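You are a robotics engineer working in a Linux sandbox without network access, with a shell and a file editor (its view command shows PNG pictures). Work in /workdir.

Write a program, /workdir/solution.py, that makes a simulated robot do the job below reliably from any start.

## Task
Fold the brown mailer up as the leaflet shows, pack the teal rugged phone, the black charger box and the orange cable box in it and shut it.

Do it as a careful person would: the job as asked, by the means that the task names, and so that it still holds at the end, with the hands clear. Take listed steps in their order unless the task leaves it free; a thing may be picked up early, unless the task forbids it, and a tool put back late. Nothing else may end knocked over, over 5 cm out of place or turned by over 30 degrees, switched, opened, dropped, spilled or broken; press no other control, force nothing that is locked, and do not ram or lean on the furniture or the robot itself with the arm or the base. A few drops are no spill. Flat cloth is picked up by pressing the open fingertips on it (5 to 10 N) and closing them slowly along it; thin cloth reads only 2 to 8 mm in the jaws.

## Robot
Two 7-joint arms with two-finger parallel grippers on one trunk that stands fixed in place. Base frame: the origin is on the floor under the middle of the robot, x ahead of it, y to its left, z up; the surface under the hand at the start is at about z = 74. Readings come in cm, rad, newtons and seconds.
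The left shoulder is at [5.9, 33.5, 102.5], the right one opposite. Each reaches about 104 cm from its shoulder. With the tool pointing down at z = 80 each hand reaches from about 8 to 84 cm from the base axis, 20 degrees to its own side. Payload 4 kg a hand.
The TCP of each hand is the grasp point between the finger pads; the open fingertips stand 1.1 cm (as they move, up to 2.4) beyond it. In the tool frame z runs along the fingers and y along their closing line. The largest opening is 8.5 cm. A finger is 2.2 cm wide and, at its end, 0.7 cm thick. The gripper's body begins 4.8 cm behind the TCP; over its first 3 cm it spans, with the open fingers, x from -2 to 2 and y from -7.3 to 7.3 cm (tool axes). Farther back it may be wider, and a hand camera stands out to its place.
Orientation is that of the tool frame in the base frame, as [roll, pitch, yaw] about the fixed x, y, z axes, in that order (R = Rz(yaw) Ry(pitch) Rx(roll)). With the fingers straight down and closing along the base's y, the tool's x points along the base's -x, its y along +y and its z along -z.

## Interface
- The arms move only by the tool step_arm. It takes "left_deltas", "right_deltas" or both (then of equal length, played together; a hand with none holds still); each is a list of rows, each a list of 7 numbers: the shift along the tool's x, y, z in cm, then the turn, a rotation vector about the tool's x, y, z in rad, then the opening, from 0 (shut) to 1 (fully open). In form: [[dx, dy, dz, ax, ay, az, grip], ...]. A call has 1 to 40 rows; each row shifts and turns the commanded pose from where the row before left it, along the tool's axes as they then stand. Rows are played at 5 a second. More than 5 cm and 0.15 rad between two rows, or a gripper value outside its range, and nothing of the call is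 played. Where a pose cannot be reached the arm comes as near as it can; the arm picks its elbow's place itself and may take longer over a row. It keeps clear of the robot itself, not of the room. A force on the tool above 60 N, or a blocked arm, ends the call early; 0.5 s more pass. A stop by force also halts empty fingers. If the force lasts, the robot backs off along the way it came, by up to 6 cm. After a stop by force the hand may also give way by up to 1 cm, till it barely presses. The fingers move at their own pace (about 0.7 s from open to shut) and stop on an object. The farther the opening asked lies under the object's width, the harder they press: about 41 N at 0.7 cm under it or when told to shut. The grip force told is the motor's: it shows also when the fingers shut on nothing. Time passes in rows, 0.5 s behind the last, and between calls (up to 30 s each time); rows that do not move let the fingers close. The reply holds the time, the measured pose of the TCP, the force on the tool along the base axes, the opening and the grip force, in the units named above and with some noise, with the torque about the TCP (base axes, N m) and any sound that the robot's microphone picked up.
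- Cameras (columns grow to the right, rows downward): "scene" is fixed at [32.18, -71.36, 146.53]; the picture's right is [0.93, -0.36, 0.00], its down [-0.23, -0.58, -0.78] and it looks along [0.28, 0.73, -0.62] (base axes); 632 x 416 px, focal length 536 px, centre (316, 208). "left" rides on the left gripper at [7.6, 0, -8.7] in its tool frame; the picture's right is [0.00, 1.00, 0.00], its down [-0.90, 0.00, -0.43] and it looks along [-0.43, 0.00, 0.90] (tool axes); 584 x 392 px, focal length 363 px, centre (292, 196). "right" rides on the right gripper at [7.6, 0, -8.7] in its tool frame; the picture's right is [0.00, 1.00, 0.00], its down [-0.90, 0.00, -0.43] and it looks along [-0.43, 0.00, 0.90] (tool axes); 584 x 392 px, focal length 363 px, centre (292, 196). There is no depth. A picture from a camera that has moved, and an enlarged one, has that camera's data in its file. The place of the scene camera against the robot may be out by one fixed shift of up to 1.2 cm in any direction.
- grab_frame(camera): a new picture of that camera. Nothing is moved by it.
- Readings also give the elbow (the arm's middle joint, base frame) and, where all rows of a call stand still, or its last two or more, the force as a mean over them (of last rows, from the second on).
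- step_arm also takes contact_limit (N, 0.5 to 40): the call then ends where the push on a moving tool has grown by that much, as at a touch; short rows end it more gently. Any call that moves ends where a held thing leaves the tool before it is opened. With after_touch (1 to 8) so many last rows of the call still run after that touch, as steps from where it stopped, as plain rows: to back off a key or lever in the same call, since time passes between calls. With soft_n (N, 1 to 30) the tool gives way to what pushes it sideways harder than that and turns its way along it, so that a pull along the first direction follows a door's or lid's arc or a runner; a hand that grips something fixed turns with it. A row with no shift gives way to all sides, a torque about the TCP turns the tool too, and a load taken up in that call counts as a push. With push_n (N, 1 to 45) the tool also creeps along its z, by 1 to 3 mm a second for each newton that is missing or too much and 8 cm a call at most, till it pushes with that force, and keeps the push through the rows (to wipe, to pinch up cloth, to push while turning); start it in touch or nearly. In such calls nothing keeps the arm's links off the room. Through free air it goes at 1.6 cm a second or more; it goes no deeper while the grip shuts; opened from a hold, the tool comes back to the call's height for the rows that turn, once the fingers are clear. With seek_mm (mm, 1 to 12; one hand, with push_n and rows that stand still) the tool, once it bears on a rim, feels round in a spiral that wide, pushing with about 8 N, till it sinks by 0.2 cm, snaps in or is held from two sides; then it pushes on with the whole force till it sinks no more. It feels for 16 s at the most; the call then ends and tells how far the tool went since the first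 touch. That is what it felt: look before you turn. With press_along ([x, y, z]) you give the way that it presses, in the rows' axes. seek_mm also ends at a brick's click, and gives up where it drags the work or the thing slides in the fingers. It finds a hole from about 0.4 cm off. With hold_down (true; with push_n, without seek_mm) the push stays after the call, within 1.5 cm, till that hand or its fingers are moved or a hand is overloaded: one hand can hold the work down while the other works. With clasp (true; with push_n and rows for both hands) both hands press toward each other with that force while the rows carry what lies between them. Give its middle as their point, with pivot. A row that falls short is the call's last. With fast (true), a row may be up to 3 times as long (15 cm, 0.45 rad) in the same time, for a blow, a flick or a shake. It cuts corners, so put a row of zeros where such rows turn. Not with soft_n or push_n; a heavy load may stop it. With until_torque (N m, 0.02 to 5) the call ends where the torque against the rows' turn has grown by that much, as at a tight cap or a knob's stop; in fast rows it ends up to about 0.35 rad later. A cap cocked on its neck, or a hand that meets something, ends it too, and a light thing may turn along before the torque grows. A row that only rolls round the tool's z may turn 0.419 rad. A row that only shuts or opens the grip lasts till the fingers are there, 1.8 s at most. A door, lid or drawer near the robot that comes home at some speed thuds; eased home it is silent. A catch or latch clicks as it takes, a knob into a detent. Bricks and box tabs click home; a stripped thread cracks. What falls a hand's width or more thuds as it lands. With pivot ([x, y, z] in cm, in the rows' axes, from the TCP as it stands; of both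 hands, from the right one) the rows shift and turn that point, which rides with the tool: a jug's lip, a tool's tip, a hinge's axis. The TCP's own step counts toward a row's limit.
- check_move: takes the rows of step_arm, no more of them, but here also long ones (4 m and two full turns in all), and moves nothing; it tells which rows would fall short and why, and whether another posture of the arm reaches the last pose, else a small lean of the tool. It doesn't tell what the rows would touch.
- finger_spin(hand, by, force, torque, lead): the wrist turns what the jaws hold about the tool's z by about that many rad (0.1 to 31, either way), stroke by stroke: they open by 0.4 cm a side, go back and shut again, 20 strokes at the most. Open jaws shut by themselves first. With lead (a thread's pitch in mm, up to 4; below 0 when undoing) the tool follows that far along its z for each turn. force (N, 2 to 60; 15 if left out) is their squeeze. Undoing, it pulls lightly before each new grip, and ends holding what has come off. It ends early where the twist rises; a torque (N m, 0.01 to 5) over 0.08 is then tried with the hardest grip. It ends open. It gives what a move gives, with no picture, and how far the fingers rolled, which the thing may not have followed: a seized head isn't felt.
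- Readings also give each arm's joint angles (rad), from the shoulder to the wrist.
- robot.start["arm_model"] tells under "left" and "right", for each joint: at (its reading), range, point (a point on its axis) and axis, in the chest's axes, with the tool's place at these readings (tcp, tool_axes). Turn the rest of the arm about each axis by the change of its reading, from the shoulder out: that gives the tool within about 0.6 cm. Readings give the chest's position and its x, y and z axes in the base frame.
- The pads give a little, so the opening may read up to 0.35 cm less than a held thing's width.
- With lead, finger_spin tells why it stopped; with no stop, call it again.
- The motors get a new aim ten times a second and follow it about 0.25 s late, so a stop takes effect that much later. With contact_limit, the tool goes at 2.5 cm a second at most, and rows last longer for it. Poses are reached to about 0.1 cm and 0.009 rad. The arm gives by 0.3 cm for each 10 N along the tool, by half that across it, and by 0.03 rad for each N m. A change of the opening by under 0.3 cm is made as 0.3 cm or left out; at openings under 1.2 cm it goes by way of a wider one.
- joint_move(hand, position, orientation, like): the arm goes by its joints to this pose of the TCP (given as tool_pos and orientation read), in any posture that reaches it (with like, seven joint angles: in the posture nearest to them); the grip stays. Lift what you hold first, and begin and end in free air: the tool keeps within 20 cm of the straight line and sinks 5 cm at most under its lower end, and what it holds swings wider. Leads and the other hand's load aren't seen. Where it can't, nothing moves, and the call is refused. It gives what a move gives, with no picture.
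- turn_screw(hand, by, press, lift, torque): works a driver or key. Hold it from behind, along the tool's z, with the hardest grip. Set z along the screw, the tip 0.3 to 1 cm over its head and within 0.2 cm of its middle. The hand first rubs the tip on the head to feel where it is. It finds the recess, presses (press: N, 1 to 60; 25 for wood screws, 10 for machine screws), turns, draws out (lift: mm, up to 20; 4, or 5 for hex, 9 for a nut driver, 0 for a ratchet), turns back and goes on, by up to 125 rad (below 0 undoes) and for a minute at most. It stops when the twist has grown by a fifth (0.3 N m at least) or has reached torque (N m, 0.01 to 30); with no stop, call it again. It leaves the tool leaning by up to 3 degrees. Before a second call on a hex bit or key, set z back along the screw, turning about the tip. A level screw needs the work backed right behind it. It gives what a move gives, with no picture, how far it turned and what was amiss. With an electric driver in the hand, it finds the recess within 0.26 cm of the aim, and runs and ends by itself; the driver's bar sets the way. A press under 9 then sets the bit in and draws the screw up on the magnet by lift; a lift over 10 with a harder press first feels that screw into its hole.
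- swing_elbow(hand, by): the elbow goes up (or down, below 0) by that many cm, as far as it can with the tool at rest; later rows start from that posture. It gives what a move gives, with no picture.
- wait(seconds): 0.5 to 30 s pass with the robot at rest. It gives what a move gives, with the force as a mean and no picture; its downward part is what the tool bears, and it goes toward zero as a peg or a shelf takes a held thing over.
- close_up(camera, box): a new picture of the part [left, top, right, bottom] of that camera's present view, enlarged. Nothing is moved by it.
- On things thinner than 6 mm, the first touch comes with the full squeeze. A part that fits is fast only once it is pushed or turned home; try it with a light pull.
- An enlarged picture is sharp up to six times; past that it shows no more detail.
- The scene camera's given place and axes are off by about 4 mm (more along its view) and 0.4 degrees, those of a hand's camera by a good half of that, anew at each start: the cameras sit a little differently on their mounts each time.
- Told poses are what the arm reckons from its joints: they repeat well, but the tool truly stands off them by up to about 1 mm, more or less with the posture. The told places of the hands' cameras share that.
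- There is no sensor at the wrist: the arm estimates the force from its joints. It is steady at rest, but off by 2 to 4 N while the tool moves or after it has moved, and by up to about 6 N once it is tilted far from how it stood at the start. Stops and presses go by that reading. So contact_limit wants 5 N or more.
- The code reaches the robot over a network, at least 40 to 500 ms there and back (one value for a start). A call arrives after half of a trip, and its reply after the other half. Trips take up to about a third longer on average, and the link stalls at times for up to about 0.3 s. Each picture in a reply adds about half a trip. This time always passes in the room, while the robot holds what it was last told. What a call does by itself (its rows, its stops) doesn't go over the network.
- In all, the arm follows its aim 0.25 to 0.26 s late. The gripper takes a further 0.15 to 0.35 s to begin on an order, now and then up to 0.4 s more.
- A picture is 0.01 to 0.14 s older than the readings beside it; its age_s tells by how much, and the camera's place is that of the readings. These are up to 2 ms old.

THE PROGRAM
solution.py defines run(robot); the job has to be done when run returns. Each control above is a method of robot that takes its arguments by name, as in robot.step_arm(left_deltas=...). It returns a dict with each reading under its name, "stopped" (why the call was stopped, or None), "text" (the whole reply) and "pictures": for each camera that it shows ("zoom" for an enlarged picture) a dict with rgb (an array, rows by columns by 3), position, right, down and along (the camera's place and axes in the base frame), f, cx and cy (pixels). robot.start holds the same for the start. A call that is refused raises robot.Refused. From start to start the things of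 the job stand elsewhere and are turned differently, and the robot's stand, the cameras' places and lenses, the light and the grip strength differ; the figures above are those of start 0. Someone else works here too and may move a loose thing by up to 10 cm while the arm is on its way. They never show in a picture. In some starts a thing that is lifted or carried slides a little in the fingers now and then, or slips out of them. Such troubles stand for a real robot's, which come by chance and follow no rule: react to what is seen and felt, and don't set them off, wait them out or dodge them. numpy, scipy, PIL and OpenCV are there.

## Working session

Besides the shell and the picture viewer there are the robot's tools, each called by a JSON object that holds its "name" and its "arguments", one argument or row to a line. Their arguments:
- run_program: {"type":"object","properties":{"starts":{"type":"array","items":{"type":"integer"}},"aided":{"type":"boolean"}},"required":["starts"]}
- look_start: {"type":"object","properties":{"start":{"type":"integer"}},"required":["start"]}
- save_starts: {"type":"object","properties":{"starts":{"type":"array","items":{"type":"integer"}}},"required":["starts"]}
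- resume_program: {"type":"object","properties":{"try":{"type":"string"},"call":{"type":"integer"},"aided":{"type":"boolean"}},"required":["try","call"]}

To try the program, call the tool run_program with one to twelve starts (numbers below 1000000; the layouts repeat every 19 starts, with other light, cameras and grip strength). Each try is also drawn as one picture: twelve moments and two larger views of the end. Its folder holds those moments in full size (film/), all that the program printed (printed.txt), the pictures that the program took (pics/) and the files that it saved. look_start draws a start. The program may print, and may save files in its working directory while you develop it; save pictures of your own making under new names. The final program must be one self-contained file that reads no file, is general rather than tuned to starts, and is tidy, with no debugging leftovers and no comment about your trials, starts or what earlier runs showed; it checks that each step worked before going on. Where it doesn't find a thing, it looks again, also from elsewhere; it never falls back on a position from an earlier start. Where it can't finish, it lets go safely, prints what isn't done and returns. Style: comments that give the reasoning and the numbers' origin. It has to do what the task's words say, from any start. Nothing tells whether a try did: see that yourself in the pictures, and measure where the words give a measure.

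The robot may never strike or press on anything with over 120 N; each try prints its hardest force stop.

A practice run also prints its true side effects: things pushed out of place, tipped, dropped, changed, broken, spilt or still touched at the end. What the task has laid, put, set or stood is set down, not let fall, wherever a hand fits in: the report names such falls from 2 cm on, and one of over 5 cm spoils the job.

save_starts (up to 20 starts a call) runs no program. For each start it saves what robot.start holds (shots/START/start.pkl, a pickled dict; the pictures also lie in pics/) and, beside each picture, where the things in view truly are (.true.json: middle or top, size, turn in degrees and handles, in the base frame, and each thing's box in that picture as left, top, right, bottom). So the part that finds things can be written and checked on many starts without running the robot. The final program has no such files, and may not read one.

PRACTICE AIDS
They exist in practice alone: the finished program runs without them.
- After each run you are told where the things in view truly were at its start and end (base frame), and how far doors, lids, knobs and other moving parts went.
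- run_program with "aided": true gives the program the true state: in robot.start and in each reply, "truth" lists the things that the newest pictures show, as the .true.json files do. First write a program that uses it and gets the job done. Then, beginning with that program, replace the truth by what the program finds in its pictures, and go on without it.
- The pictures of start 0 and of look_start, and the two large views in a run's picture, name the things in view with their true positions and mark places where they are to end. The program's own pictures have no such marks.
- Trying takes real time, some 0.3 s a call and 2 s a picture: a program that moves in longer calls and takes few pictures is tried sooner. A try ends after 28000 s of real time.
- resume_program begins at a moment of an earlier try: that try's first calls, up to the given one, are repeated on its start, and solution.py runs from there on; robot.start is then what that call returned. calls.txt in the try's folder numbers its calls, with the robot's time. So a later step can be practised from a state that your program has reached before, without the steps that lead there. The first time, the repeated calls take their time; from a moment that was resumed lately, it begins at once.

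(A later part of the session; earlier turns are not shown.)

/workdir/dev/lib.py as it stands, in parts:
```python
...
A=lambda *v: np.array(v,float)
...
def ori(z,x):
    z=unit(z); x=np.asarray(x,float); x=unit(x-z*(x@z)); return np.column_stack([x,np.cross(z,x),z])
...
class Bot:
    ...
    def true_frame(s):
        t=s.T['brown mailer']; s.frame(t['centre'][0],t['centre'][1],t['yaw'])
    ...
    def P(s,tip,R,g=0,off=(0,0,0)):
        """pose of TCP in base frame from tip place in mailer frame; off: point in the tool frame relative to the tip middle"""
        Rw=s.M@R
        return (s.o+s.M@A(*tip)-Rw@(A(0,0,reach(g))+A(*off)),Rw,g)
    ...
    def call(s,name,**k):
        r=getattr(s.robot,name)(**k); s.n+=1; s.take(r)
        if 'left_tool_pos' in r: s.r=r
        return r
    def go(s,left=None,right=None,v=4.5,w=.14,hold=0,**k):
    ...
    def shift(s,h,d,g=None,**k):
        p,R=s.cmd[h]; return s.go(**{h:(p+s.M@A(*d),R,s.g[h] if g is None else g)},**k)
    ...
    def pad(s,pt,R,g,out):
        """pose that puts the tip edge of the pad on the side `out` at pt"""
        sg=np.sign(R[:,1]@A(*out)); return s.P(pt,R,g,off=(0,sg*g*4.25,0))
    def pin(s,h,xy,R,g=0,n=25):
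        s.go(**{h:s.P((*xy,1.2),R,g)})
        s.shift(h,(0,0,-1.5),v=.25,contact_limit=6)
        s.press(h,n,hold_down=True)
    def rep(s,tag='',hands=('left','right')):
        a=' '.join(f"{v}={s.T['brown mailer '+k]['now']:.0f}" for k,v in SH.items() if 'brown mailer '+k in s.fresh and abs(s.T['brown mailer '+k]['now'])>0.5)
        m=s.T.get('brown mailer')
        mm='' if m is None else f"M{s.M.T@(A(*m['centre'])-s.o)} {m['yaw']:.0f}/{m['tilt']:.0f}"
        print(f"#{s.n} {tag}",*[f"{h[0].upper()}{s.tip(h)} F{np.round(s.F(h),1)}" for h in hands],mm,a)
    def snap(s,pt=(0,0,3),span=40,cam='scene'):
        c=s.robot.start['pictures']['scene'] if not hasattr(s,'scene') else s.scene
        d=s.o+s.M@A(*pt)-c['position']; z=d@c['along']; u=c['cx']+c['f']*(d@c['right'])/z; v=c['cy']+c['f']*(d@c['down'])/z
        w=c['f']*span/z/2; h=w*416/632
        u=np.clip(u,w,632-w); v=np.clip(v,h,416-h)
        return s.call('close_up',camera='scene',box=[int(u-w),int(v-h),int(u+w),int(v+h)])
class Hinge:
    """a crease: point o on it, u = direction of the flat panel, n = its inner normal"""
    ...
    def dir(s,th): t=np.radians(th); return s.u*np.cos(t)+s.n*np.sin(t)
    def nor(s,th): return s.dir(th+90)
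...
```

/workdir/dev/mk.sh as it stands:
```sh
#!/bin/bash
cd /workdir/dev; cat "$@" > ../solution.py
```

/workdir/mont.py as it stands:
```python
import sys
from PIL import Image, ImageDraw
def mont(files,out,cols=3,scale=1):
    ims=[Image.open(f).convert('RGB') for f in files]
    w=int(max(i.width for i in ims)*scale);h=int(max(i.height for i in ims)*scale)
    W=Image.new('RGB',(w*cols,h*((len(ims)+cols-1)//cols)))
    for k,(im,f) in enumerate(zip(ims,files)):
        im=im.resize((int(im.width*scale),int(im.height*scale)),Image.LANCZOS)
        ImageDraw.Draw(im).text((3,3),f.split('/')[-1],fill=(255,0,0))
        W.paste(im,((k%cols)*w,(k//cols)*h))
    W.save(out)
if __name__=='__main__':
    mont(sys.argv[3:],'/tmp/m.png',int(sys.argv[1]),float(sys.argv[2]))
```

{"name": "run_program", "arguments": {
  "starts": [16],
  "aided": true
}}

```text
start 16: the program ran to its end; ended at 91 s after 48 calls; force stops 0; side effects: mailer is still touched; mailer front is still touched; picture: runs/011_start16/film.png
truly, at the start (base frame, cm): brown mailer middle [41.4, 8.6, 74.1], turned -98.0 degrees; teal rugged phone middle [56.2, 34.4, 74.8], turned -107.0 degrees; brown mailer inside top [41.8, 8.5, 74.3], turned -98.0 degrees; black charger box middle [65.7, -16.9, 75.3], turned -84.0 degrees; orange cable box middle [37.8, -25.9, 74.9], turned 179.0 degrees; brown mailer left back ear middle [51.9, 19.4, 74.1], turned to 0.0 degrees (shut 90.0, open 0.0); brown mailer left wall top middle [43.6, 24.9, 74.1], turned to 0.0 degrees (shut 90.0, open 0.0); brown mailer left outer wall middle [43.1, 21.4, 74.1], turned to -0.0 degrees (shut 90.0, open 0.0); brown mailer left inner wall middle [44.1, 28.3, 74.1], turned to 0.0 degrees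 (shut 90.0, open 0.0); brown mailer left lid wing middle [60.7, 17.1, 74.1], turned to 0.0 degrees (shut 90.0, open 0.0); brown mailer back wall middle [50.4, 7.4, 74.1], turned to -0.0 degrees (shut 90.0, open 0.0); brown mailer left front ear middle [34.2, 21.8, 74.1], turned to -0.0 degrees (shut 90.0, open 0.0); brown mailer right back ear middle [48.7, -4.6, 74.1], turned to -0.0 degrees (shut 90.0, open 0.0); brown mailer right inner wall middle [38.8, -11.2, 74.1], turned to 0.0 degrees (shut 90.0, open 0.0); brown mailer right lid wing middle [57.8, -4.8, 74.1], turned to 0.0 degrees (shut 90.0, open 0.0); brown mailer right wall top middle [39.2, -7.8, 74.1], turned to 0.0 degrees (shut 90.0, open 0.0)
truly, at the end (base frame, cm): brown mailer middle [41.8, 8.4, 74.1], turned -97.0 degrees; teal rugged phone middle [56.2, 34.4, 74.8], turned -107.0 degrees; brown mailer inside top [42.2, 8.4, 74.3], turned -97.0 degrees; black charger box middle [65.7, -16.9, 75.3], turned -84.0 degrees; orange cable box middle [37.8, -25.9, 74.9], turned 179.0 degrees; brown mailer back wall middle [50.8, 7.3, 74.1], turned to 0.0 degrees (shut 90.0, open 0.0); brown mailer right front ear middle [34.9, -2.9, 77.1], turned to -0.6 degrees (shut 90.0, open 0.0); brown mailer front wall middle [36.5, 9.1, 77.2], turned to 100.2 degrees (shut 90.0, open 0.0); brown mailer right outer wall middle [40.1, -4.5, 74.2], turned to 0.0 degrees (shut 90.0, open 0.0); brown mailer right wall top middle [39.7, -7.9, 74.2], turned to -0.0 degrees (shut 90.0, open 0.0); brown mailer right back ear middle [49.1, -4.7, 74.2], turned to 0.0 degrees (shut 90.0, open 0.0); brown mailer right inner wall middle [39.3, -11.3, 74.2], turned to -0.0 degrees (shut 90.0, open 0.0); brown mailer lid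 middle [59.6, 6.2, 74.2], turned to -0.0 degrees (shut 90.0, open 0.0); brown mailer left back ear middle [52.1, 19.3, 74.2], turned to 0.0 degrees (shut 90.0, open 0.0); brown mailer left outer wall middle [43.4, 21.3, 74.2], turned to 0.0 degrees (shut 90.0, open 0.0); brown mailer left front ear middle [38.0, 21.1, 77.1], turned to -0.6 degrees (shut 90.0, open 0.0)
truly, parts that move: brown mailer left back ear turns from 90 (shut) to 0 (open) degrees: 0 at the start, 0 to 0 on the way, 0 at the end; brown mailer left wall top turns from 90 (shut) to 0 (open) degrees: 0 at the start, 0 to 0 on the way, 0 at the end; brown mailer left outer wall turns from 90 (shut) to 0 (open) degrees: -0 at the start, -0 to -0 on the way, 0 at the end; brown mailer left inner wall turns from 90 (shut) to 0 (open) degrees: 0 at the start, 0 to 0 on the way, 0 at the end; brown mailer left lid wing turns from 90 (shut) to 0 (open) degrees: 0 at the start, 0 to 0 on the way, 0 at the end; brown mailer back wall turns from 90 (shut) to 0 (open) degrees: -0 at the start, -0 to -0 on the way, 0 at the end; brown mailer left front ear turns from 90 (shut) to 0 (open) degrees: -0 at the start, -8.1 to -0 on the way, -0.6 at the end; brown mailer right back ear turns from 90 (shut) to 0 (open) degrees: -0 at the start, -0 to -0 on the way, 0 at the end
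#4 pin L[2.5  3.52 0.38] F[-3.7 -6.9 30.6] R[  2.56 -12.94   4.99] F[-1.6  0.3  1. ] M[0.  0.  0.1] -98/0 
0.12 0.6 1 0 0 0.6 z0 -0.03
   15 pad [ -0.01 -10.9    1.34] F [-0.54  0.23  0.5 ] ang 0.0 w 5.08 0.0 edge [-12.06   0.  ]
#8  M[0.  0.  0.1] -98/0 
0.12 0.6 1 -0.1 0 0.6 z0 -0.05
   15 pad [  0.01 -11.6    1.21] F [ -2.65 -10.57  -3.7 ] ang 12.1 w 5.2 4.5 edge [-11.92   1.29]
#12  M[0.06 0.31 0.1 ] -97/0 
0.12 0.6 1 -0.1 1 0.6 z0 -0.05
   in pad [ -0.02 -11.72  -0.1 ] F [  0.24 -11.07   2.3 ] ang -0.0 w 5.2 6.0 edge [-12.06  -0.  ]
   15 pad [ -0.02 -11.62   1.18] F [ -1.16 -10.46  -3.  ] ang 11.9 w 5.2 4.2 edge [-11.93   1.27]
#17  M[0.06 0.31 0.1 ] -97/0 
0.05 0.9 1 -0.1 1 0.3 z0 -0.10
   in pad [ -0.06 -11.76  -0.2 ] F [-0.55 -7.55  4.4 ] ang -0.0 w 7.79 6.1 edge [-12.06  -0.  ]
   15 pad [ -0.05 -11.59   1.1 ] F [ -2.36 -10.53  -1.7 ] ang 11.9 w 7.79 4.2 edge [-11.93   1.27]
#22  M[0.06 0.31 0.1 ] -97/0 
0.12 0.6 1 -0.1 1 0.6 z0 -0.04
   in pad [ -0.04 -11.73  -0.1 ] F [-1.24 -9.87  2.8 ] ang -0.0 w 5.2 6.2 edge [-12.06  -0.  ]
   6 pad [ -0.05 -11.67   0.43] F [-1.89 -8.85 -1.5 ] ang 4.5 w 5.2 5.1 edge [-12.04   0.48]
   12 pad [ -0.04 -11.62   0.96] F [-1.32 -9.27 -2.1 ] ang 9.7 w 5.2 4.6 edge [-11.97   1.04]
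   18 pad [ -0.06 -11.47   1.58] F [-0.95 -9.02 -3.6 ] ang 15.3 w 5.2 4.5 edge [-11.84   1.62]
   24 pad [ -0.04 -11.24   2.13] F [  0.44 -10.34  -1.1 ] ang 20.8 w 5.2 5.1 edge [-11.66   2.18]
   30 pad [ -0.02 -11.01   2.68] F [-2.11 -9.39 -1.7 ] ang 26.2 w 5.2 5.1 edge [-11.43   2.72]
   36 pad [ -0.03 -10.68   3.26] F [-0.84 -7.69 -1.  ] ang 32.3 w 5.2 4.7 edge [-11.11   3.29]
   42 pad [ -0.04 -10.28   3.78] F [ 1.09 -9.94  0.8 ] ang 38.3 w 5.2 5.2 edge [-10.74   3.81]
   50 pad [-0.03 -9.86  4.28] F [ 1.15 -9.63  3.1 ] ang 44.2 w 5.2 4.4 edge [-10.32   4.29]
#34  M[0.16 0.32 0.1 ] -97/0 F=18
90 82.9 50.6
105 98.1 61.4
wait 61.5
120 113.3 73.4
135 129.9 85.4
150 139.7 100.2
```

```bash
cd /workdir/dev
cat >> lib.py <<'EOF'
UP=A(0,0,1); SIDE={'left':-1,'right':1}
def swing(z):
    ax=np.cross(-UP,z); n=np.linalg.norm(ax)
    return np.zeros(3) if n<1e-9 else ax/n*np.arctan2(n,-z[2])
def away(h,p): return np.arctan2(p[1]+SIDE[h]*33.5,p[0]-6)
def heading(R):
    x=Rot.from_rotvec(-swing(R[:,2])).apply(R[:,0]); return np.arctan2(x[1],x[0])
def near(a,ref): return ref+(a-ref+np.pi)%(2*np.pi)-np.pi
def turn_path(b,h,a,c):
    """poses from a to c, turning the way that keeps the camera off the shoulder"""
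    h0=near(heading(a[1]),away(h,a[0])); h1=near(heading(c[1]),away(h,c[0]))
    if abs(h0-away(h,a[0]))>2.7: h0=near(h0,away(h,a[0])+SIDE[h]*b.r[h+'_joint angles'][6])
    s0,s1=swing(a[1][:,2]),swing(c[1][:,2])
    n=int(max(np.linalg.norm(c[0]-a[0])/4.5,(abs(h1-h0)+np.linalg.norm(s1-s0))/.14))+1; out=[]
    for t in np.arange(1,n+1)/n:
        k=h0+t*(h1-h0)
        out.append((a[0]+t*(c[0]-a[0]),Rot.from_rotvec(s0+t*(s1-s0)).as_matrix()@ori(-UP,(np.cos(k),np.sin(k),0)),c[2]))
    return out
def via(b,h,*poses):
    a=b.cmd[h]; out=[]
    for c in poses: out+=turn_path(b,h,a,c); a=c
    return out
def above(b,h,dz,g=None):
    return (b.cmd[h][0]+UP*dz,b.cmd[h][1],b.g[h] if g is None else g)
def lift(b,h,H,L,cam,g=.6,tilt=.12,pre=1.0,top=42):
    R=ori(A(0,0,-1)-tilt*H.u,cam); P=lambda p:b.pad(p,R,g,H.u)
    e=H.o*A(1,1,0)+H.u*L
    b.go(**{h:via(b,h,P(e+H.u*.8+A(0,0,9)),P(e+H.u*.7+A(0,0,.6)))})
    b.shift(h,(0,0,-1.2),v=.2,contact_limit=5)
    z0=.6+(b.cmd[h][0]-P(e+A(0,0,.6))[0])[2]
    b.go(**{h:P(e-H.u*pre+A(0,0,z0-.12))},v=.6)
    path=[P(H.o*A(1,1,0)+H.dir(t)*(L-pre)+A(0,0,z0+pre*np.sin(np.radians(t))*.6)) for t in (3,6,10,15,21,28,35,42) if t<=top]
    return R,path
def joints(b,h): print('   q',h,b.r[h+'_joint angles'],b.r[h+'_elbow'])
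EOF
cat > steps.py <<'EOF'
def front_wall(b):
    RL=ori((0.45,0,-1),(0.3,1,0)); RR2=ori((-0.3,0.15,-1),(-1,0,0)); g=.6
    b.go(left=via(b,'left',b.P((2.5,3.5,12),RL)),right=via(b,'right',b.P((2.5,-13,10),ori((0,0,-1),(-1,0,0)))))
    b.pin('left',(2.5,3.5),RL,n=32); b.rep('pin')
    H=Hinge((2.5,-5.91,.15),(0,-1,0))
    R,path=lift(b,'right',H,6.15,(-1,0,0))
    b.go(right=path+[b.pad(H.at(t,r),R,g,H.u) for t,r in((50,5.2),(62,4.9))]); b.rep('62',['right'])
    H.o[0]=7
    at=lambda t:b.pad(H.at(t,4.8),RR2,g,H.u)
    b.go(right=[at(t) for t in (75,90,105,120,134)]); b.rep('134',['right'])
    b.go(right=[at(t) for t in (120,100,80)]+[b.pad((7,-8,9),RR2,g,H.u)]); b.rep('rel',['right'])
def ear_pose(b,s,f,th,ph,be,g,d=2.8,r=3.0,pad=False):
    W=Hinge((9.48*s,5.91*f,.15),(0,f,0)); E=Hinge(W.at(th,r,0),(s,0,0),W.nor(th))
    be=np.radians(be); R=ori(-(np.cos(be)*E.dir(ph)+np.sin(be)*W.dir(th)),W.dir(th))
    return b.pad(E.at(ph,d),R,g,-E.nor(ph)) if pad else b.P(E.at(ph,d,0),R,g)
def back_wall(b):
    RL=ori((0.5,0,-1),(0,1,0))
    b.go(left=via(b,'left',above(b,'left',9),b.P((-15.5,0,9),RL)))
    b.pin('left',(-15.5,0),RL,n=32); b.rep('pin')
    H=Hinge((9.48,8.6,.15),(1,0,0))
    R,path=lift(b,'right',H,5.32,(0,1,0)); b.rep('in',['right'])
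    b.go(right=path); b.rep('ear',['right'])
    b.go(right=[b.pad(H.at(52,4.3),R,.6,H.u),ear_pose(b,1,1,0,62,10,.4,3.6,pad=True),ear_pose(b,1,1,0,62,35,.2,pad=True)]); b.rep('slid',['right'])
    b.call('grab_frame',camera='right')
    b.go(right=ear_pose(b,1,1,0,62,35,0),hold=3); b.rep('pinch',['right']); print(b.r['right_gripper_width']); joints(b,'right')
    b.snap((10,8,2),40)
    for seg in (((10,60),(20,55),(30,50),(45,40)),((60,30),(75,18),(90,8)),((105,0),(120,-4),(132,-6))):
        b.go(right=[ear_pose(b,1,1,t,p,35,0) for t,p in seg]); b.rep(str(seg[-1])); joints(b,'right')
    b.snap((0,0,5),50)
    b.go(right=[ear_pose(b,1,1,t,p,35,0) for t,p in ((120,-4),(105,0),(88,10))]); b.rep('back')
    b.go(right=ear_pose(b,1,1,88,10,35,.4),hold=2); b.rep('open')
    b.go(right=ear_pose(b,1,1,88,10,35,.4,d=8,r=7)); b.rep('out')
    b.call('grab_frame',camera='right');b.snap((0,0,5),50)
EOF
cat > e3.py <<'EOF'
def run(robot):
    b=Bot(robot); b.true_frame()
    front_wall(b); back_wall(b)
EOF
./mk.sh lib.py steps.py e3.py; cat > last.sh <<'EOF'
#!/bin/bash
cd /workdir; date; d=$(ls -dt runs/* | head -1); echo $d; python3 mont.py ${1:-3} ${2:-0.8} $(ls $d/pics/*.png | grep -v /000_)
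EOF
chmod +x last.sh
```

```text
(no output)
```

{"name": "run_program", "arguments": {
  "starts": [16],
  "aided": true
}}

```text
start 16: the program ran to its end; ended at 62 s after 31 calls; force stops 0; side effects: mailer left side is still touched; mailer left roll is still touched; picture: runs/012_start16/film.png
truly, at the start (base frame, cm): brown mailer middle [41.4, 8.6, 74.1], turned -98.0 degrees; teal rugged phone middle [56.2, 34.4, 74.8], turned -107.0 degrees; brown mailer inside top [41.8, 8.5, 74.3], turned -98.0 degrees; black charger box middle [65.7, -16.9, 75.3], turned -84.0 degrees; orange cable box middle [37.8, -25.9, 74.9], turned 179.0 degrees; brown mailer left back ear middle [51.9, 19.4, 74.1], turned to 0.0 degrees (shut 90.0, open 0.0); brown mailer left wall top middle [43.6, 24.9, 74.1], turned to 0.0 degrees (shut 90.0, open 0.0); brown mailer left outer wall middle [43.1, 21.4, 74.1], turned to -0.0 degrees (shut 90.0, open 0.0); brown mailer left inner wall middle [44.1, 28.3, 74.1], turned to 0.0 degrees (shut 90.0, open 0.0); brown mailer left lid wing middle [60.7, 17.1, 74.1], turned to 0.0 degrees (shut 90.0, open 0.0); brown mailer back wall middle [50.4, 7.4, 74.1], turned to -0.0 degrees (shut 90.0, open 0.0); brown mailer left front ear middle [34.2, 21.8, 74.1], turned to -0.0 degrees (shut 90.0, open 0.0); brown mailer right back ear middle [48.7, -4.6, 74.1], turned to -0.0 degrees (shut 90.0, open 0.0); brown mailer right inner wall middle [38.8, -11.2, 74.1], turned to 0.0 degrees (shut 90.0, open 0.0); brown mailer right lid wing middle [57.8, -4.8, 74.1], turned to 0.0 degrees (shut 90.0, open 0.0); brown mailer right wall top middle [39.2, -7.8, 74.1], turned to 0.0 degrees (shut 90.0, open 0.0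)
truly, at the end (base frame, cm): brown mailer middle [41.3, 8.5, 74.1], turned -98.0 degrees; teal rugged phone middle [56.2, 34.4, 74.8], turned -107.0 degrees; brown mailer inside top [41.7, 8.5, 74.3], turned -98.0 degrees; black charger box middle [65.7, -16.9, 75.3], turned -84.0 degrees; orange cable box middle [37.8, -25.9, 74.9], turned 179.0 degrees; brown mailer left wall top middle [43.6, 24.9, 74.2], turned to 3.2 degrees (shut 90.0, open 0.0); brown mailer left inner wall middle [44.1, 28.3, 74.3], turned to 0.1 degrees (shut 90.0, open 0.0); brown mailer left outer wall middle [43.1, 21.4, 74.1], turned to -0.2 degrees (shut 90.0, open 0.0); brown mailer left back ear middle [50.2, 19.5, 76.8], turned to -1.2 degrees (shut 90.0, open 0.0); brown mailer right back ear middle [46.1, -4.3, 77.2], turned to 16.4 degrees (shut 90.0, open 0.0); brown mailer right inner wall middle [38.5, -11.2, 74.2], turned to -0.1 degrees (shut 90.0, open 0.0); brown mailer left front ear middle [34.4, 21.8, 75.4], turned to 1.2 degrees (shut 90.0, open 0.0); brown mailer right wall top middle [39.0, -7.8, 74.2], turned to -0.0 degrees (shut 90.0, open 0.0); brown mailer right lid wing middle [50.8, -4.0, 85.0], turned to 0.6 degrees (shut 90.0, open 0.0); brown mailer right outer wall middle [39.5, -4.3, 74.2], turned to 0.4 degrees (shut 90.0, open 0.0); brown mailer left lid wing middle [54.3, 17.8, 84.9], turned to -8.9 degrees (shut 90.0, open 0.0)
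truly, parts that move: brown mailer left back ear turns from 90 (shut) to 0 (open) degrees: 0 at the start, -2.7 to 0.7 on the way, -1.2 at the end; brown mailer left wall top turns from 90 (shut) to 0 (open) degrees: 0 at the start, 0 to 4.4 on the way, 3.2 at the end; brown mailer left outer wall turns from 90 (shut) to 0 (open) degrees: -0 at the start, -0.9 to 2.1 on the way, -0.2 at the end; brown mailer left inner wall turns from 90 (shut) to 0 (open) degrees: 0 at the start, 0 to 0.1 on the way, 0.1 at the end; brown mailer left lid wing turns from 90 (shut) to 0 (open) degrees: 0 at the start, -28.7 to 0.5 on the way, -8.9 at the end; brown mailer back wall turns from 90 (shut) to 0 (open) degrees: -0 at the start, -0.8 to 65.7 on the way, 65.7 at the end; brown mailer left front ear turns from 90 (shut) to 0 (open) degrees: -0 at the start, -0 to 1.3 on the way, 1.2 at the end; brown mailer right back ear turns from 90 (shut) to 0 (open) degrees: -0 at the start, -3.4 to 61.1 on the way, 16.4 at the end
#4 pin L[2.47 3.45 0.37] F[-4.  -8.1 31.5] R[  2.48 -12.99  10.04] F[-0.2  0.7 -0.4] M[0.  0.  0.1] -98/0 
#8 62 R[ 2.49 -6.7   5.15] F[  3.2 -13.1  12.5] M[0.06 0.31 0.1 ] -97/0 F=52
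#9 134 R[ 7.09 -0.11  3.98] F[-0.3  1.   0.2] M[0.21 0.64 0.1 ] -96/0 F=23
#10 rel R[ 7.03 -5.54  9.35] F[-1.2  1.5 -0.2] M[0.21 0.64 0.1 ] -96/0 F=23
#14 pin L[-15.53  -0.09   0.3 ] F[-0.6 -6.2 30.6] R[ 7.04 -5.53  9.35] F[-0.9 -0.4 -1.6] M[0.13 0.52 0.2 ] -96/0 Lt=1 F=23
#17 in R[12.2   8.72  0.2 ] F[12.3  1.   4.8] M[0.13 0.52 0.2 ] -96/0 Lt=1
#18 ear R[10.82  8.75  3.8 ] F[10.9  1.4  5.8] M[0.11 0.62 0.2 ] -95/0 Lt=1 Rbe=41
#19 slid R[10.2   8.99  3.03] F[-0.4  2.3 -0.6] M[-0.03  0.91  0.2 ] -94/1 Lt=1 Lbe=1 Rbe=56 Rw=1
#21 pinch R[10.54  8.73  2.74] F[-2.6  1.3  0.1] M[0.09 0.82 0.2 ] -95/0 Lt=2 Lo=-1 B=-1 Lbe=1 Rbe=61 Rw=1
0.36
   q right [0.051, 1.166, -0.419, 1.143, -0.264, 1.312, -0.147] [44.51, -31.71, 119.3]
#23 (45, 40) L[-15.53  -0.03   0.32] F[-2.  -5.5 31.1] R[11.58  6.71  3.5 ] F[-4.   2.1 -3. ] M[0.11 0.62 0.8 ] -96/2 Lt=4 Lo=-1 B=43 Lbe=1 Rbe=40 Rw=1
   q right [-0.302, 0.946, -0.78, 2.0, -0.202, 0.192, 0.478] [38.1, -43.69, 127.38]
#24 (90, 8) L[-15.47  -0.03   0.33] F[-0.6 -5.  30.9] R[12.37  5.99  3.14] F[ 1.3  5.4 -1.1] M[0.16 0.32 1.  ] -96/3 Lt=4 Lbe=1 Rbe=11 Rw=1
   q right [-0.545, 1.229, -0.887, 2.257, 0.429, -0.321, 1.066] [39.39, -54.1, 117.11]
#25 (132, -6) L[-15.51  -0.05   0.31] F[-1.1 -5.7 30. ] R[12.61  4.5   2.67] F[7.1 6.2 0. ] M[ 0.14 -0.28  0.8 ] -99/3 Lt=3 Lo=2 Ro=-1 Lbe=-3 Rbe=-3 Lw=-29 Rw=1
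   q right [-0.302, 1.258, -0.539, 2.473, 0.585, -1.028, 1.7] [43.89, -45.5, 115.7]
#27 back L[-15.61  -0.     0.28] F[-1.3 -4.9 32. ] R[12.39  5.3   3.13] F[ 3.3 -3.4 -1.4] M[ 0.01 -0.1   1.  ] -98/3 Lt=4 Lo=1 Ro=-1 Lfe=1 Lbe=-1 Rbe=9 Lw=-9 Rw=1
#28 open L[-15.59  -0.     0.27] F[-1.3 -5.1 32.1] R[12.25  5.49  3.19] F[-2.4  0.4 -0.8] M[ 0.01 -0.1   0.1 ] -98/0 Lt=3 B=66 Lfe=1 Lbe=-1 Rbe=14 Rw=1
#29 out L[-15.6    0.     0.26] F[-1.4 -4.8 31.9] R[17.32  4.72  7.16] F[0.5 1.7 0. ] M[ 0.11 -0.09  0.2 ] -98/0 Lt=3 Lfe=1 Lbe=-1 Rbe=16 Lw=-9 Rw=1
```

```bash
/workdir/dev/last.sh
```

```text
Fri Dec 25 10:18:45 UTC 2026
runs/012_start16
```

View /tmp/m.png

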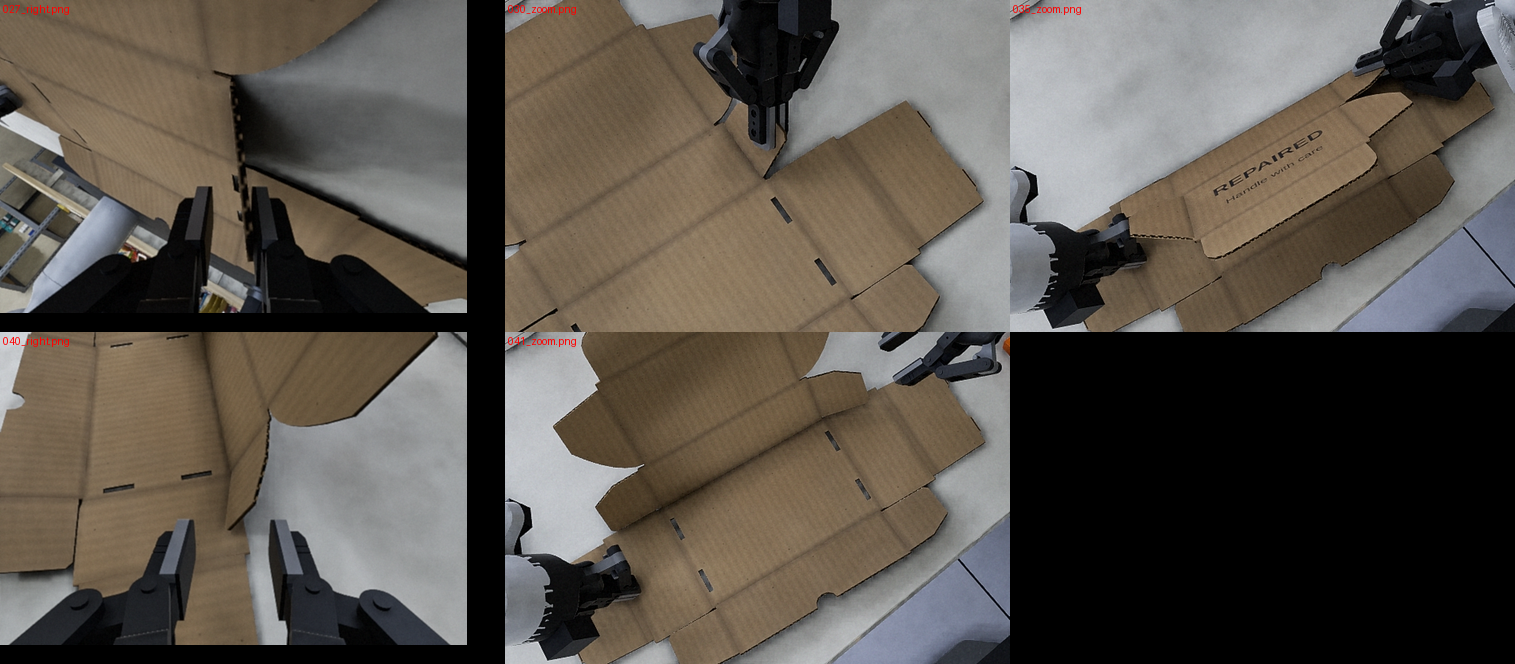

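```bash
cd /workdir; ls; cat dev/lib.py; cat dev/steps.py; cat dev/e3.py; cat dev/mk.sh dev/last.sh
```

```text
dev
mont.py
ortho.py
pics
runs
shots
solution.py
start0
import numpy as np, cv2
from scipy.spatial.transform import Rotation as Rot
np.set_printoptions(precision=2,suppress=True,linewidth=200)
A=lambda *v: np.array(v,float)
def unit(v):
    v=np.asarray(v,float); return v/np.linalg.norm(v)
def rot(axis,deg): return Rot.from_rotvec(unit(axis)*np.radians(deg)).as_matrix()
def ori(z,x):
    z=unit(z); x=np.asarray(x,float); x=unit(x-z*(x@z)); return np.column_stack([x,np.cross(z,x),z])
def reach(g):
    return np.sqrt(5.75**2-(g*8.5/2-0.57)**2)-3.3
SH={'left inner wall':'Li','left wall top':'Lt','left outer wall':'Lo','right inner wall':'Ri','right wall top':'Rt','right outer wall':'Ro','front wall':'F','back wall':'B','lid':'lid','tuck flap':'tuck','left front ear':'Lfe','left back ear':'Lbe','right front ear':'Rfe','right back ear':'Rbe','left lid wing':'Lw','right lid wing':'Rw'}
class Bot:
    def __init__(s,robot):
        s.robot=robot; s.r=robot.start; s.cmd={}; s.g={}; s.n=0
        for h in('left','right'): s.sync(h); s.g[h]=min(1,max(0,s.r[h+'_gripper_width']/8.5))
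        s.o=A(0,0,74); s.M=np.eye(3); s.T={}; s.take(s.r)
    def take(s,r):
        s.fresh=set()
        for t in r.get('truth',[]): s.T[t['name']]=t; s.fresh.add(t['name'])
    def frame(s,x,y,yaw): s.o=A(x,y,74); s.M=rot((0,0,1),yaw)
    def true_frame(s):
        t=s.T['brown mailer']; s.frame(t['centre'][0],t['centre'][1],t['yaw'])
    def meas(s,h): return A(*s.r[h+'_tool_pos']),Rot.from_euler('xyz',s.r[h+'_orientation']).as_matrix()
    def sync(s,h): s.cmd[h]=s.meas(h)
    def P(s,tip,R,g=0,off=(0,0,0)):
        """pose of TCP in base frame from tip place in mailer frame; off: point in the tool frame relative to the tip middle"""
        Rw=s.M@R
        return (s.o+s.M@A(*tip)-Rw@(A(0,0,reach(g))+A(*off)),Rw,g)
    def tip(s,h,cmd=False):
        p,R=s.cmd[h] if cmd else s.meas(h); return s.M.T@(p+R[:,2]*reach(s.r[h+'_gripper_width']/8.5)-s.o)
    def F(s,h): return s.M.T@A(*s.r[h+'_ft_force'])
    def call(s,name,**k):
        r=getattr(s.robot,name)(**k); s.n+=1; s.take(r)
        if 'left_tool_pos' in r: s.r=r
        return r
    def go(s,left=None,right=None,v=4.5,w=.14,hold=0,**k):
        W={h:(x if isinstance(x,list) else [x]) for h,x in(('left',left),('right',right)) if x is not None}
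        m=max(len(x) for x in W.values())
        for h in W: W[h]=W[h]+[W[h][-1]]*(m-len(W[h]))
        cur={h:s.cmd[h] for h in W}; rows={h:[] for h in W}; poses={h:[] for h in W}
        for i in range(m):
            d={h:(W[h][i][0]-cur[h][0],Rot.from_matrix(cur[h][1].T@W[h][i][1]).as_rotvec()) for h in W}
            n=max(int(max(np.linalg.norm(a)/v,np.linalg.norm(b)/w)-1e-6)+1 for a,b in d.values())
            for h in W:
                p,R=cur[h]; a,b=d[h]
                for j in range(n):
                    rows[h].append([float(x) for x in (*(R.T@a/n),*(b/n),W[h][i][2])]); p=p+a/n; R=R@Rot.from_rotvec(b/n).as_matrix(); poses[h].append((p,R))
                cur[h]=(p,R)
        for h in W:
            rows[h]+=[[0]*6+[rows[h][-1][6]]]*hold; poses[h]+=[poses[h][-1]]*hold
        N=len(next(iter(rows.values())))
        for a in range(0,N,40):
            r=s.call('step_arm',**{h+'_deltas':rows[h][a:a+40] for h in W},**k)
            for h in W: s.cmd[h]=poses[h][min(a+40,N)-1]; s.g[h]=rows[h][min(a+40,N)-1][6]
            notes=[l for l in r['text'].split('\n') if not l.startswith(('t:','left_','right_','chest','left joints','right joints'))]
            notes=[l[:150] for l in notes if 'as much as was asked' not in l]
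            if notes: print('   NOTE',s.n,notes)
            if r['stopped'] or 'push_n' in k or any('reach' in l for l in notes):
                for h in W: s.sync(h)
                if r['stopped']: return False
        return True
    def shift(s,h,d,g=None,**k):
        p,R=s.cmd[h]; return s.go(**{h:(p+s.M@A(*d),R,s.g[h] if g is None else g)},**k)
    def press(s,h,n,rows=3,**k):
        r=s.call('step_arm',**{h+'_deltas':[[0]*6+[s.g[h]]]*rows},push_n=n,press_along=[float(x) for x in s.cmd[h][1].T@A(0,0,-1)],**k); s.sync(h); return r
    def pad(s,pt,R,g,out):
        """pose that puts the tip edge of the pad on the side `out` at pt"""
        sg=np.sign(R[:,1]@A(*out)); return s.P(pt,R,g,off=(0,sg*g*4.25,0))
    def pin(s,h,xy,R,g=0,n=25):
        s.go(**{h:s.P((*xy,1.2),R,g)})
        s.shift(h,(0,0,-1.5),v=.25,contact_limit=6)
        s.press(h,n,hold_down=True)
    def rep(s,tag='',hands=('left','right')):
        a=' '.join(f"{v}={s.T['brown mailer '+k]['now']:.0f}" for k,v in SH.items() if 'brown mailer '+k in s.fresh and abs(s.T['brown mailer '+k]['now'])>0.5)
        m=s.T.get('brown mailer')
        mm='' if m is None else f"M{s.M.T@(A(*m['centre'])-s.o)} {m['yaw']:.0f}/{m['tilt']:.0f}"
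        print(f"#{s.n} {tag}",*[f"{h[0].upper()}{s.tip(h)} F{np.round(s.F(h),1)}" for h in hands],mm,a)
    def snap(s,pt=(0,0,3),span=40,cam='scene'):
        c=s.robot.start['pictures']['scene'] if not hasattr(s,'scene') else s.scene
        d=s.o+s.M@A(*pt)-c['position']; z=d@c['along']; u=c['cx']+c['f']*(d@c['right'])/z; v=c['cy']+c['f']*(d@c['down'])/z
        w=c['f']*span/z/2; h=w*416/632
        u=np.clip(u,w,632-w); v=np.clip(v,h,416-h)
        return s.call('close_up',camera='scene',box=[int(u-w),int(v-h),int(u+w),int(v+h)])
class Hinge:
    """a crease: point o on it, u = direction of the flat panel, n = its inner normal"""
    def __init__(s,o,u,n=(0,0,1)): s.o=A(*o); s.u=unit(u); s.n=unit(n)
    def dir(s,th): t=np.radians(th); return s.u*np.cos(t)+s.n*np.sin(t)
    def nor(s,th): return s.dir(th+90)
    def at(s,th,r,d=.15): return s.o+s.dir(th)*r-s.nor(th)*d
def lift(b,h,H,L,cam,g=.6,tilt=.12,pre=1.0,top=40):
    R=ori(A(0,0,-1)-tilt*H.u,cam); P=lambda p:b.pad(p,R,g,H.u)
    e=H.o*A(1,1,0)+H.u*L
    b.go(**{h:[P(e+H.u*.8+A(0,0,3)),P(e+H.u*.7+A(0,0,.6))]})
    b.shift(h,(0,0,-1.2),v=.2,contact_limit=5)
    z0=.6+(b.cmd[h][0]-P(e+A(0,0,.6))[0])[2]
    path=[P(e-H.u*pre+A(0,0,z0))]*2
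    for t in (3,6,10,15,22,30,40):
        if t<=top: path.append(P(H.o*A(1,1,0)+H.dir(t)*(L-pre)+A(0,0,z0+pre*np.sin(np.radians(t))*.6)))
    b.go(**{h:path},v=.6)
    return R
UP=A(0,0,1); SIDE={'left':-1,'right':1}
def swing(z):
    ax=np.cross(-UP,z); n=np.linalg.norm(ax)
    return np.zeros(3) if n<1e-9 else ax/n*np.arctan2(n,-z[2])
def away(h,p): return np.arctan2(p[1]+SIDE[h]*33.5,p[0]-6)
def heading(R):
    x=Rot.from_rotvec(-swing(R[:,2])).apply(R[:,0]); return np.arctan2(x[1],x[0])
def near(a,ref): return ref+(a-ref+np.pi)%(2*np.pi)-np.pi
def turn_path(b,h,a,c):
    """poses from a to c, turning the way that keeps the camera off the shoulder"""
    h0=near(heading(a[1]),away(h,a[0])); h1=near(heading(c[1]),away(h,c[0]))
    if abs(h0-away(h,a[0]))>2.7: h0=near(h0,away(h,a[0])+SIDE[h]*b.r[h+'_joint angles'][6])
    s0,s1=swing(a[1][:,2]),swing(c[1][:,2])
    n=int(max(np.linalg.norm(c[0]-a[0])/4.5,(abs(h1-h0)+np.linalg.norm(s1-s0))/.14))+1; out=[]
    for t in np.arange(1,n+1)/n:
        k=h0+t*(h1-h0)
        out.append((a[0]+t*(c[0]-a[0]),Rot.from_rotvec(s0+t*(s1-s0)).as_matrix()@ori(-UP,(np.cos(k),np.sin(k),0)),c[2]))
    return out
def via(b,h,*poses):
    a=b.cmd[h]; out=[]
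    for c in poses: out+=turn_path(b,h,a,c); a=c
    return out
def above(b,h,dz,g=None):
    return (b.cmd[h][0]+UP*dz,b.cmd[h][1],b.g[h] if g is None else g)
def lift(b,h,H,L,cam,g=.6,tilt=.12,pre=1.0,top=42):
    R=ori(A(0,0,-1)-tilt*H.u,cam); P=lambda p:b.pad(p,R,g,H.u)
    e=H.o*A(1,1,0)+H.u*L
    b.go(**{h:via(b,h,P(e+H.u*.8+A(0,0,9)),P(e+H.u*.7+A(0,0,.6)))})
    b.shift(h,(0,0,-1.2),v=.2,contact_limit=5)
    z0=.6+(b.cmd[h][0]-P(e+A(0,0,.6))[0])[2]
    b.go(**{h:P(e-H.u*pre+A(0,0,z0-.12))},v=.6)
    path=[P(H.o*A(1,1,0)+H.dir(t)*(L-pre)+A(0,0,z0+pre*np.sin(np.radians(t))*.6)) for t in (3,6,10,15,21,28,35,42) if t<=top]
    return R,path
def joints(b,h): print('   q',h,b.r[h+'_joint angles'],b.r[h+'_elbow'])
def front_wall(b):
    RL=ori((0.45,0,-1),(0.3,1,0)); RR2=ori((-0.3,0.15,-1),(-1,0,0)); g=.6
    b.go(left=via(b,'left',b.P((2.5,3.5,12),RL)),right=via(b,'right',b.P((2.5,-13,10),ori((0,0,-1),(-1,0,0)))))
    b.pin('left',(2.5,3.5),RL,n=32); b.rep('pin')
    H=Hinge((2.5,-5.91,.15),(0,-1,0))
    R,path=lift(b,'right',H,6.15,(-1,0,0))
    b.go(right=path+[b.pad(H.at(t,r),R,g,H.u) for t,r in((50,5.2),(62,4.9))]); b.rep('62',['right'])
    H.o[0]=7
    at=lambda t:b.pad(H.at(t,4.8),RR2,g,H.u)
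    b.go(right=[at(t) for t in (75,90,105,120,134)]); b.rep('134',['right'])
    b.go(right=[at(t) for t in (120,100,80)]+[b.pad((7,-8,9),RR2,g,H.u)]); b.rep('rel',['right'])
def ear_pose(b,s,f,th,ph,be,g,d=2.8,r=3.0,pad=False):
    W=Hinge((9.48*s,5.91*f,.15),(0,f,0)); E=Hinge(W.at(th,r,0),(s,0,0),W.nor(th))
    be=np.radians(be); R=ori(-(np.cos(be)*E.dir(ph)+np.sin(be)*W.dir(th)),W.dir(th))
    return b.pad(E.at(ph,d),R,g,-E.nor(ph)) if pad else b.P(E.at(ph,d,0),R,g)
def back_wall(b):
    RL=ori((0.5,0,-1),(0,1,0))
    b.go(left=via(b,'left',above(b,'left',9),b.P((-15.5,0,9),RL)))
    b.pin('left',(-15.5,0),RL,n=32); b.rep('pin')
    H=Hinge((9.48,8.6,.15),(1,0,0))
    R,path=lift(b,'right',H,5.32,(0,1,0)); b.rep('in',['right'])
    b.go(right=path); b.rep('ear',['right'])
    b.go(right=[b.pad(H.at(52,4.3),R,.6,H.u),ear_pose(b,1,1,0,62,10,.4,3.6,pad=True),ear_pose(b,1,1,0,62,35,.2,pad=True)]); b.rep('slid',['right'])
    b.call('grab_frame',camera='right')
    b.go(right=ear_pose(b,1,1,0,62,35,0),hold=3); b.rep('pinch',['right']); print(b.r['right_gripper_width']); joints(b,'right')
    b.snap((10,8,2),40)
    for seg in (((10,60),(20,55),(30,50),(45,40)),((60,30),(75,18),(90,8)),((105,0),(120,-4),(132,-6))):
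        b.go(right=[ear_pose(b,1,1,t,p,35,0) for t,p in seg]); b.rep(str(seg[-1])); joints(b,'right')
    b.snap((0,0,5),50)
    b.go(right=[ear_pose(b,1,1,t,p,35,0) for t,p in ((120,-4),(105,0),(88,10))]); b.rep('back')
    b.go(right=ear_pose(b,1,1,88,10,35,.4),hold=2); b.rep('open')
    b.go(right=ear_pose(b,1,1,88,10,35,.4,d=8,r=7)); b.rep('out')
    b.call('grab_frame',camera='right');b.snap((0,0,5),50)
def run(robot):
    b=Bot(robot); b.true_frame()
    front_wall(b); back_wall(b)
#!/bin/bash
cd /workdir/dev; cat "$@" > ../solution.py
#!/bin/bash
cd /workdir; date; d=$(ls -dt runs/* | head -1); echo $d; python3 mont.py ${1:-3} ${2:-0.8} $(ls $d/pics/*.png | grep -v /000_)
```

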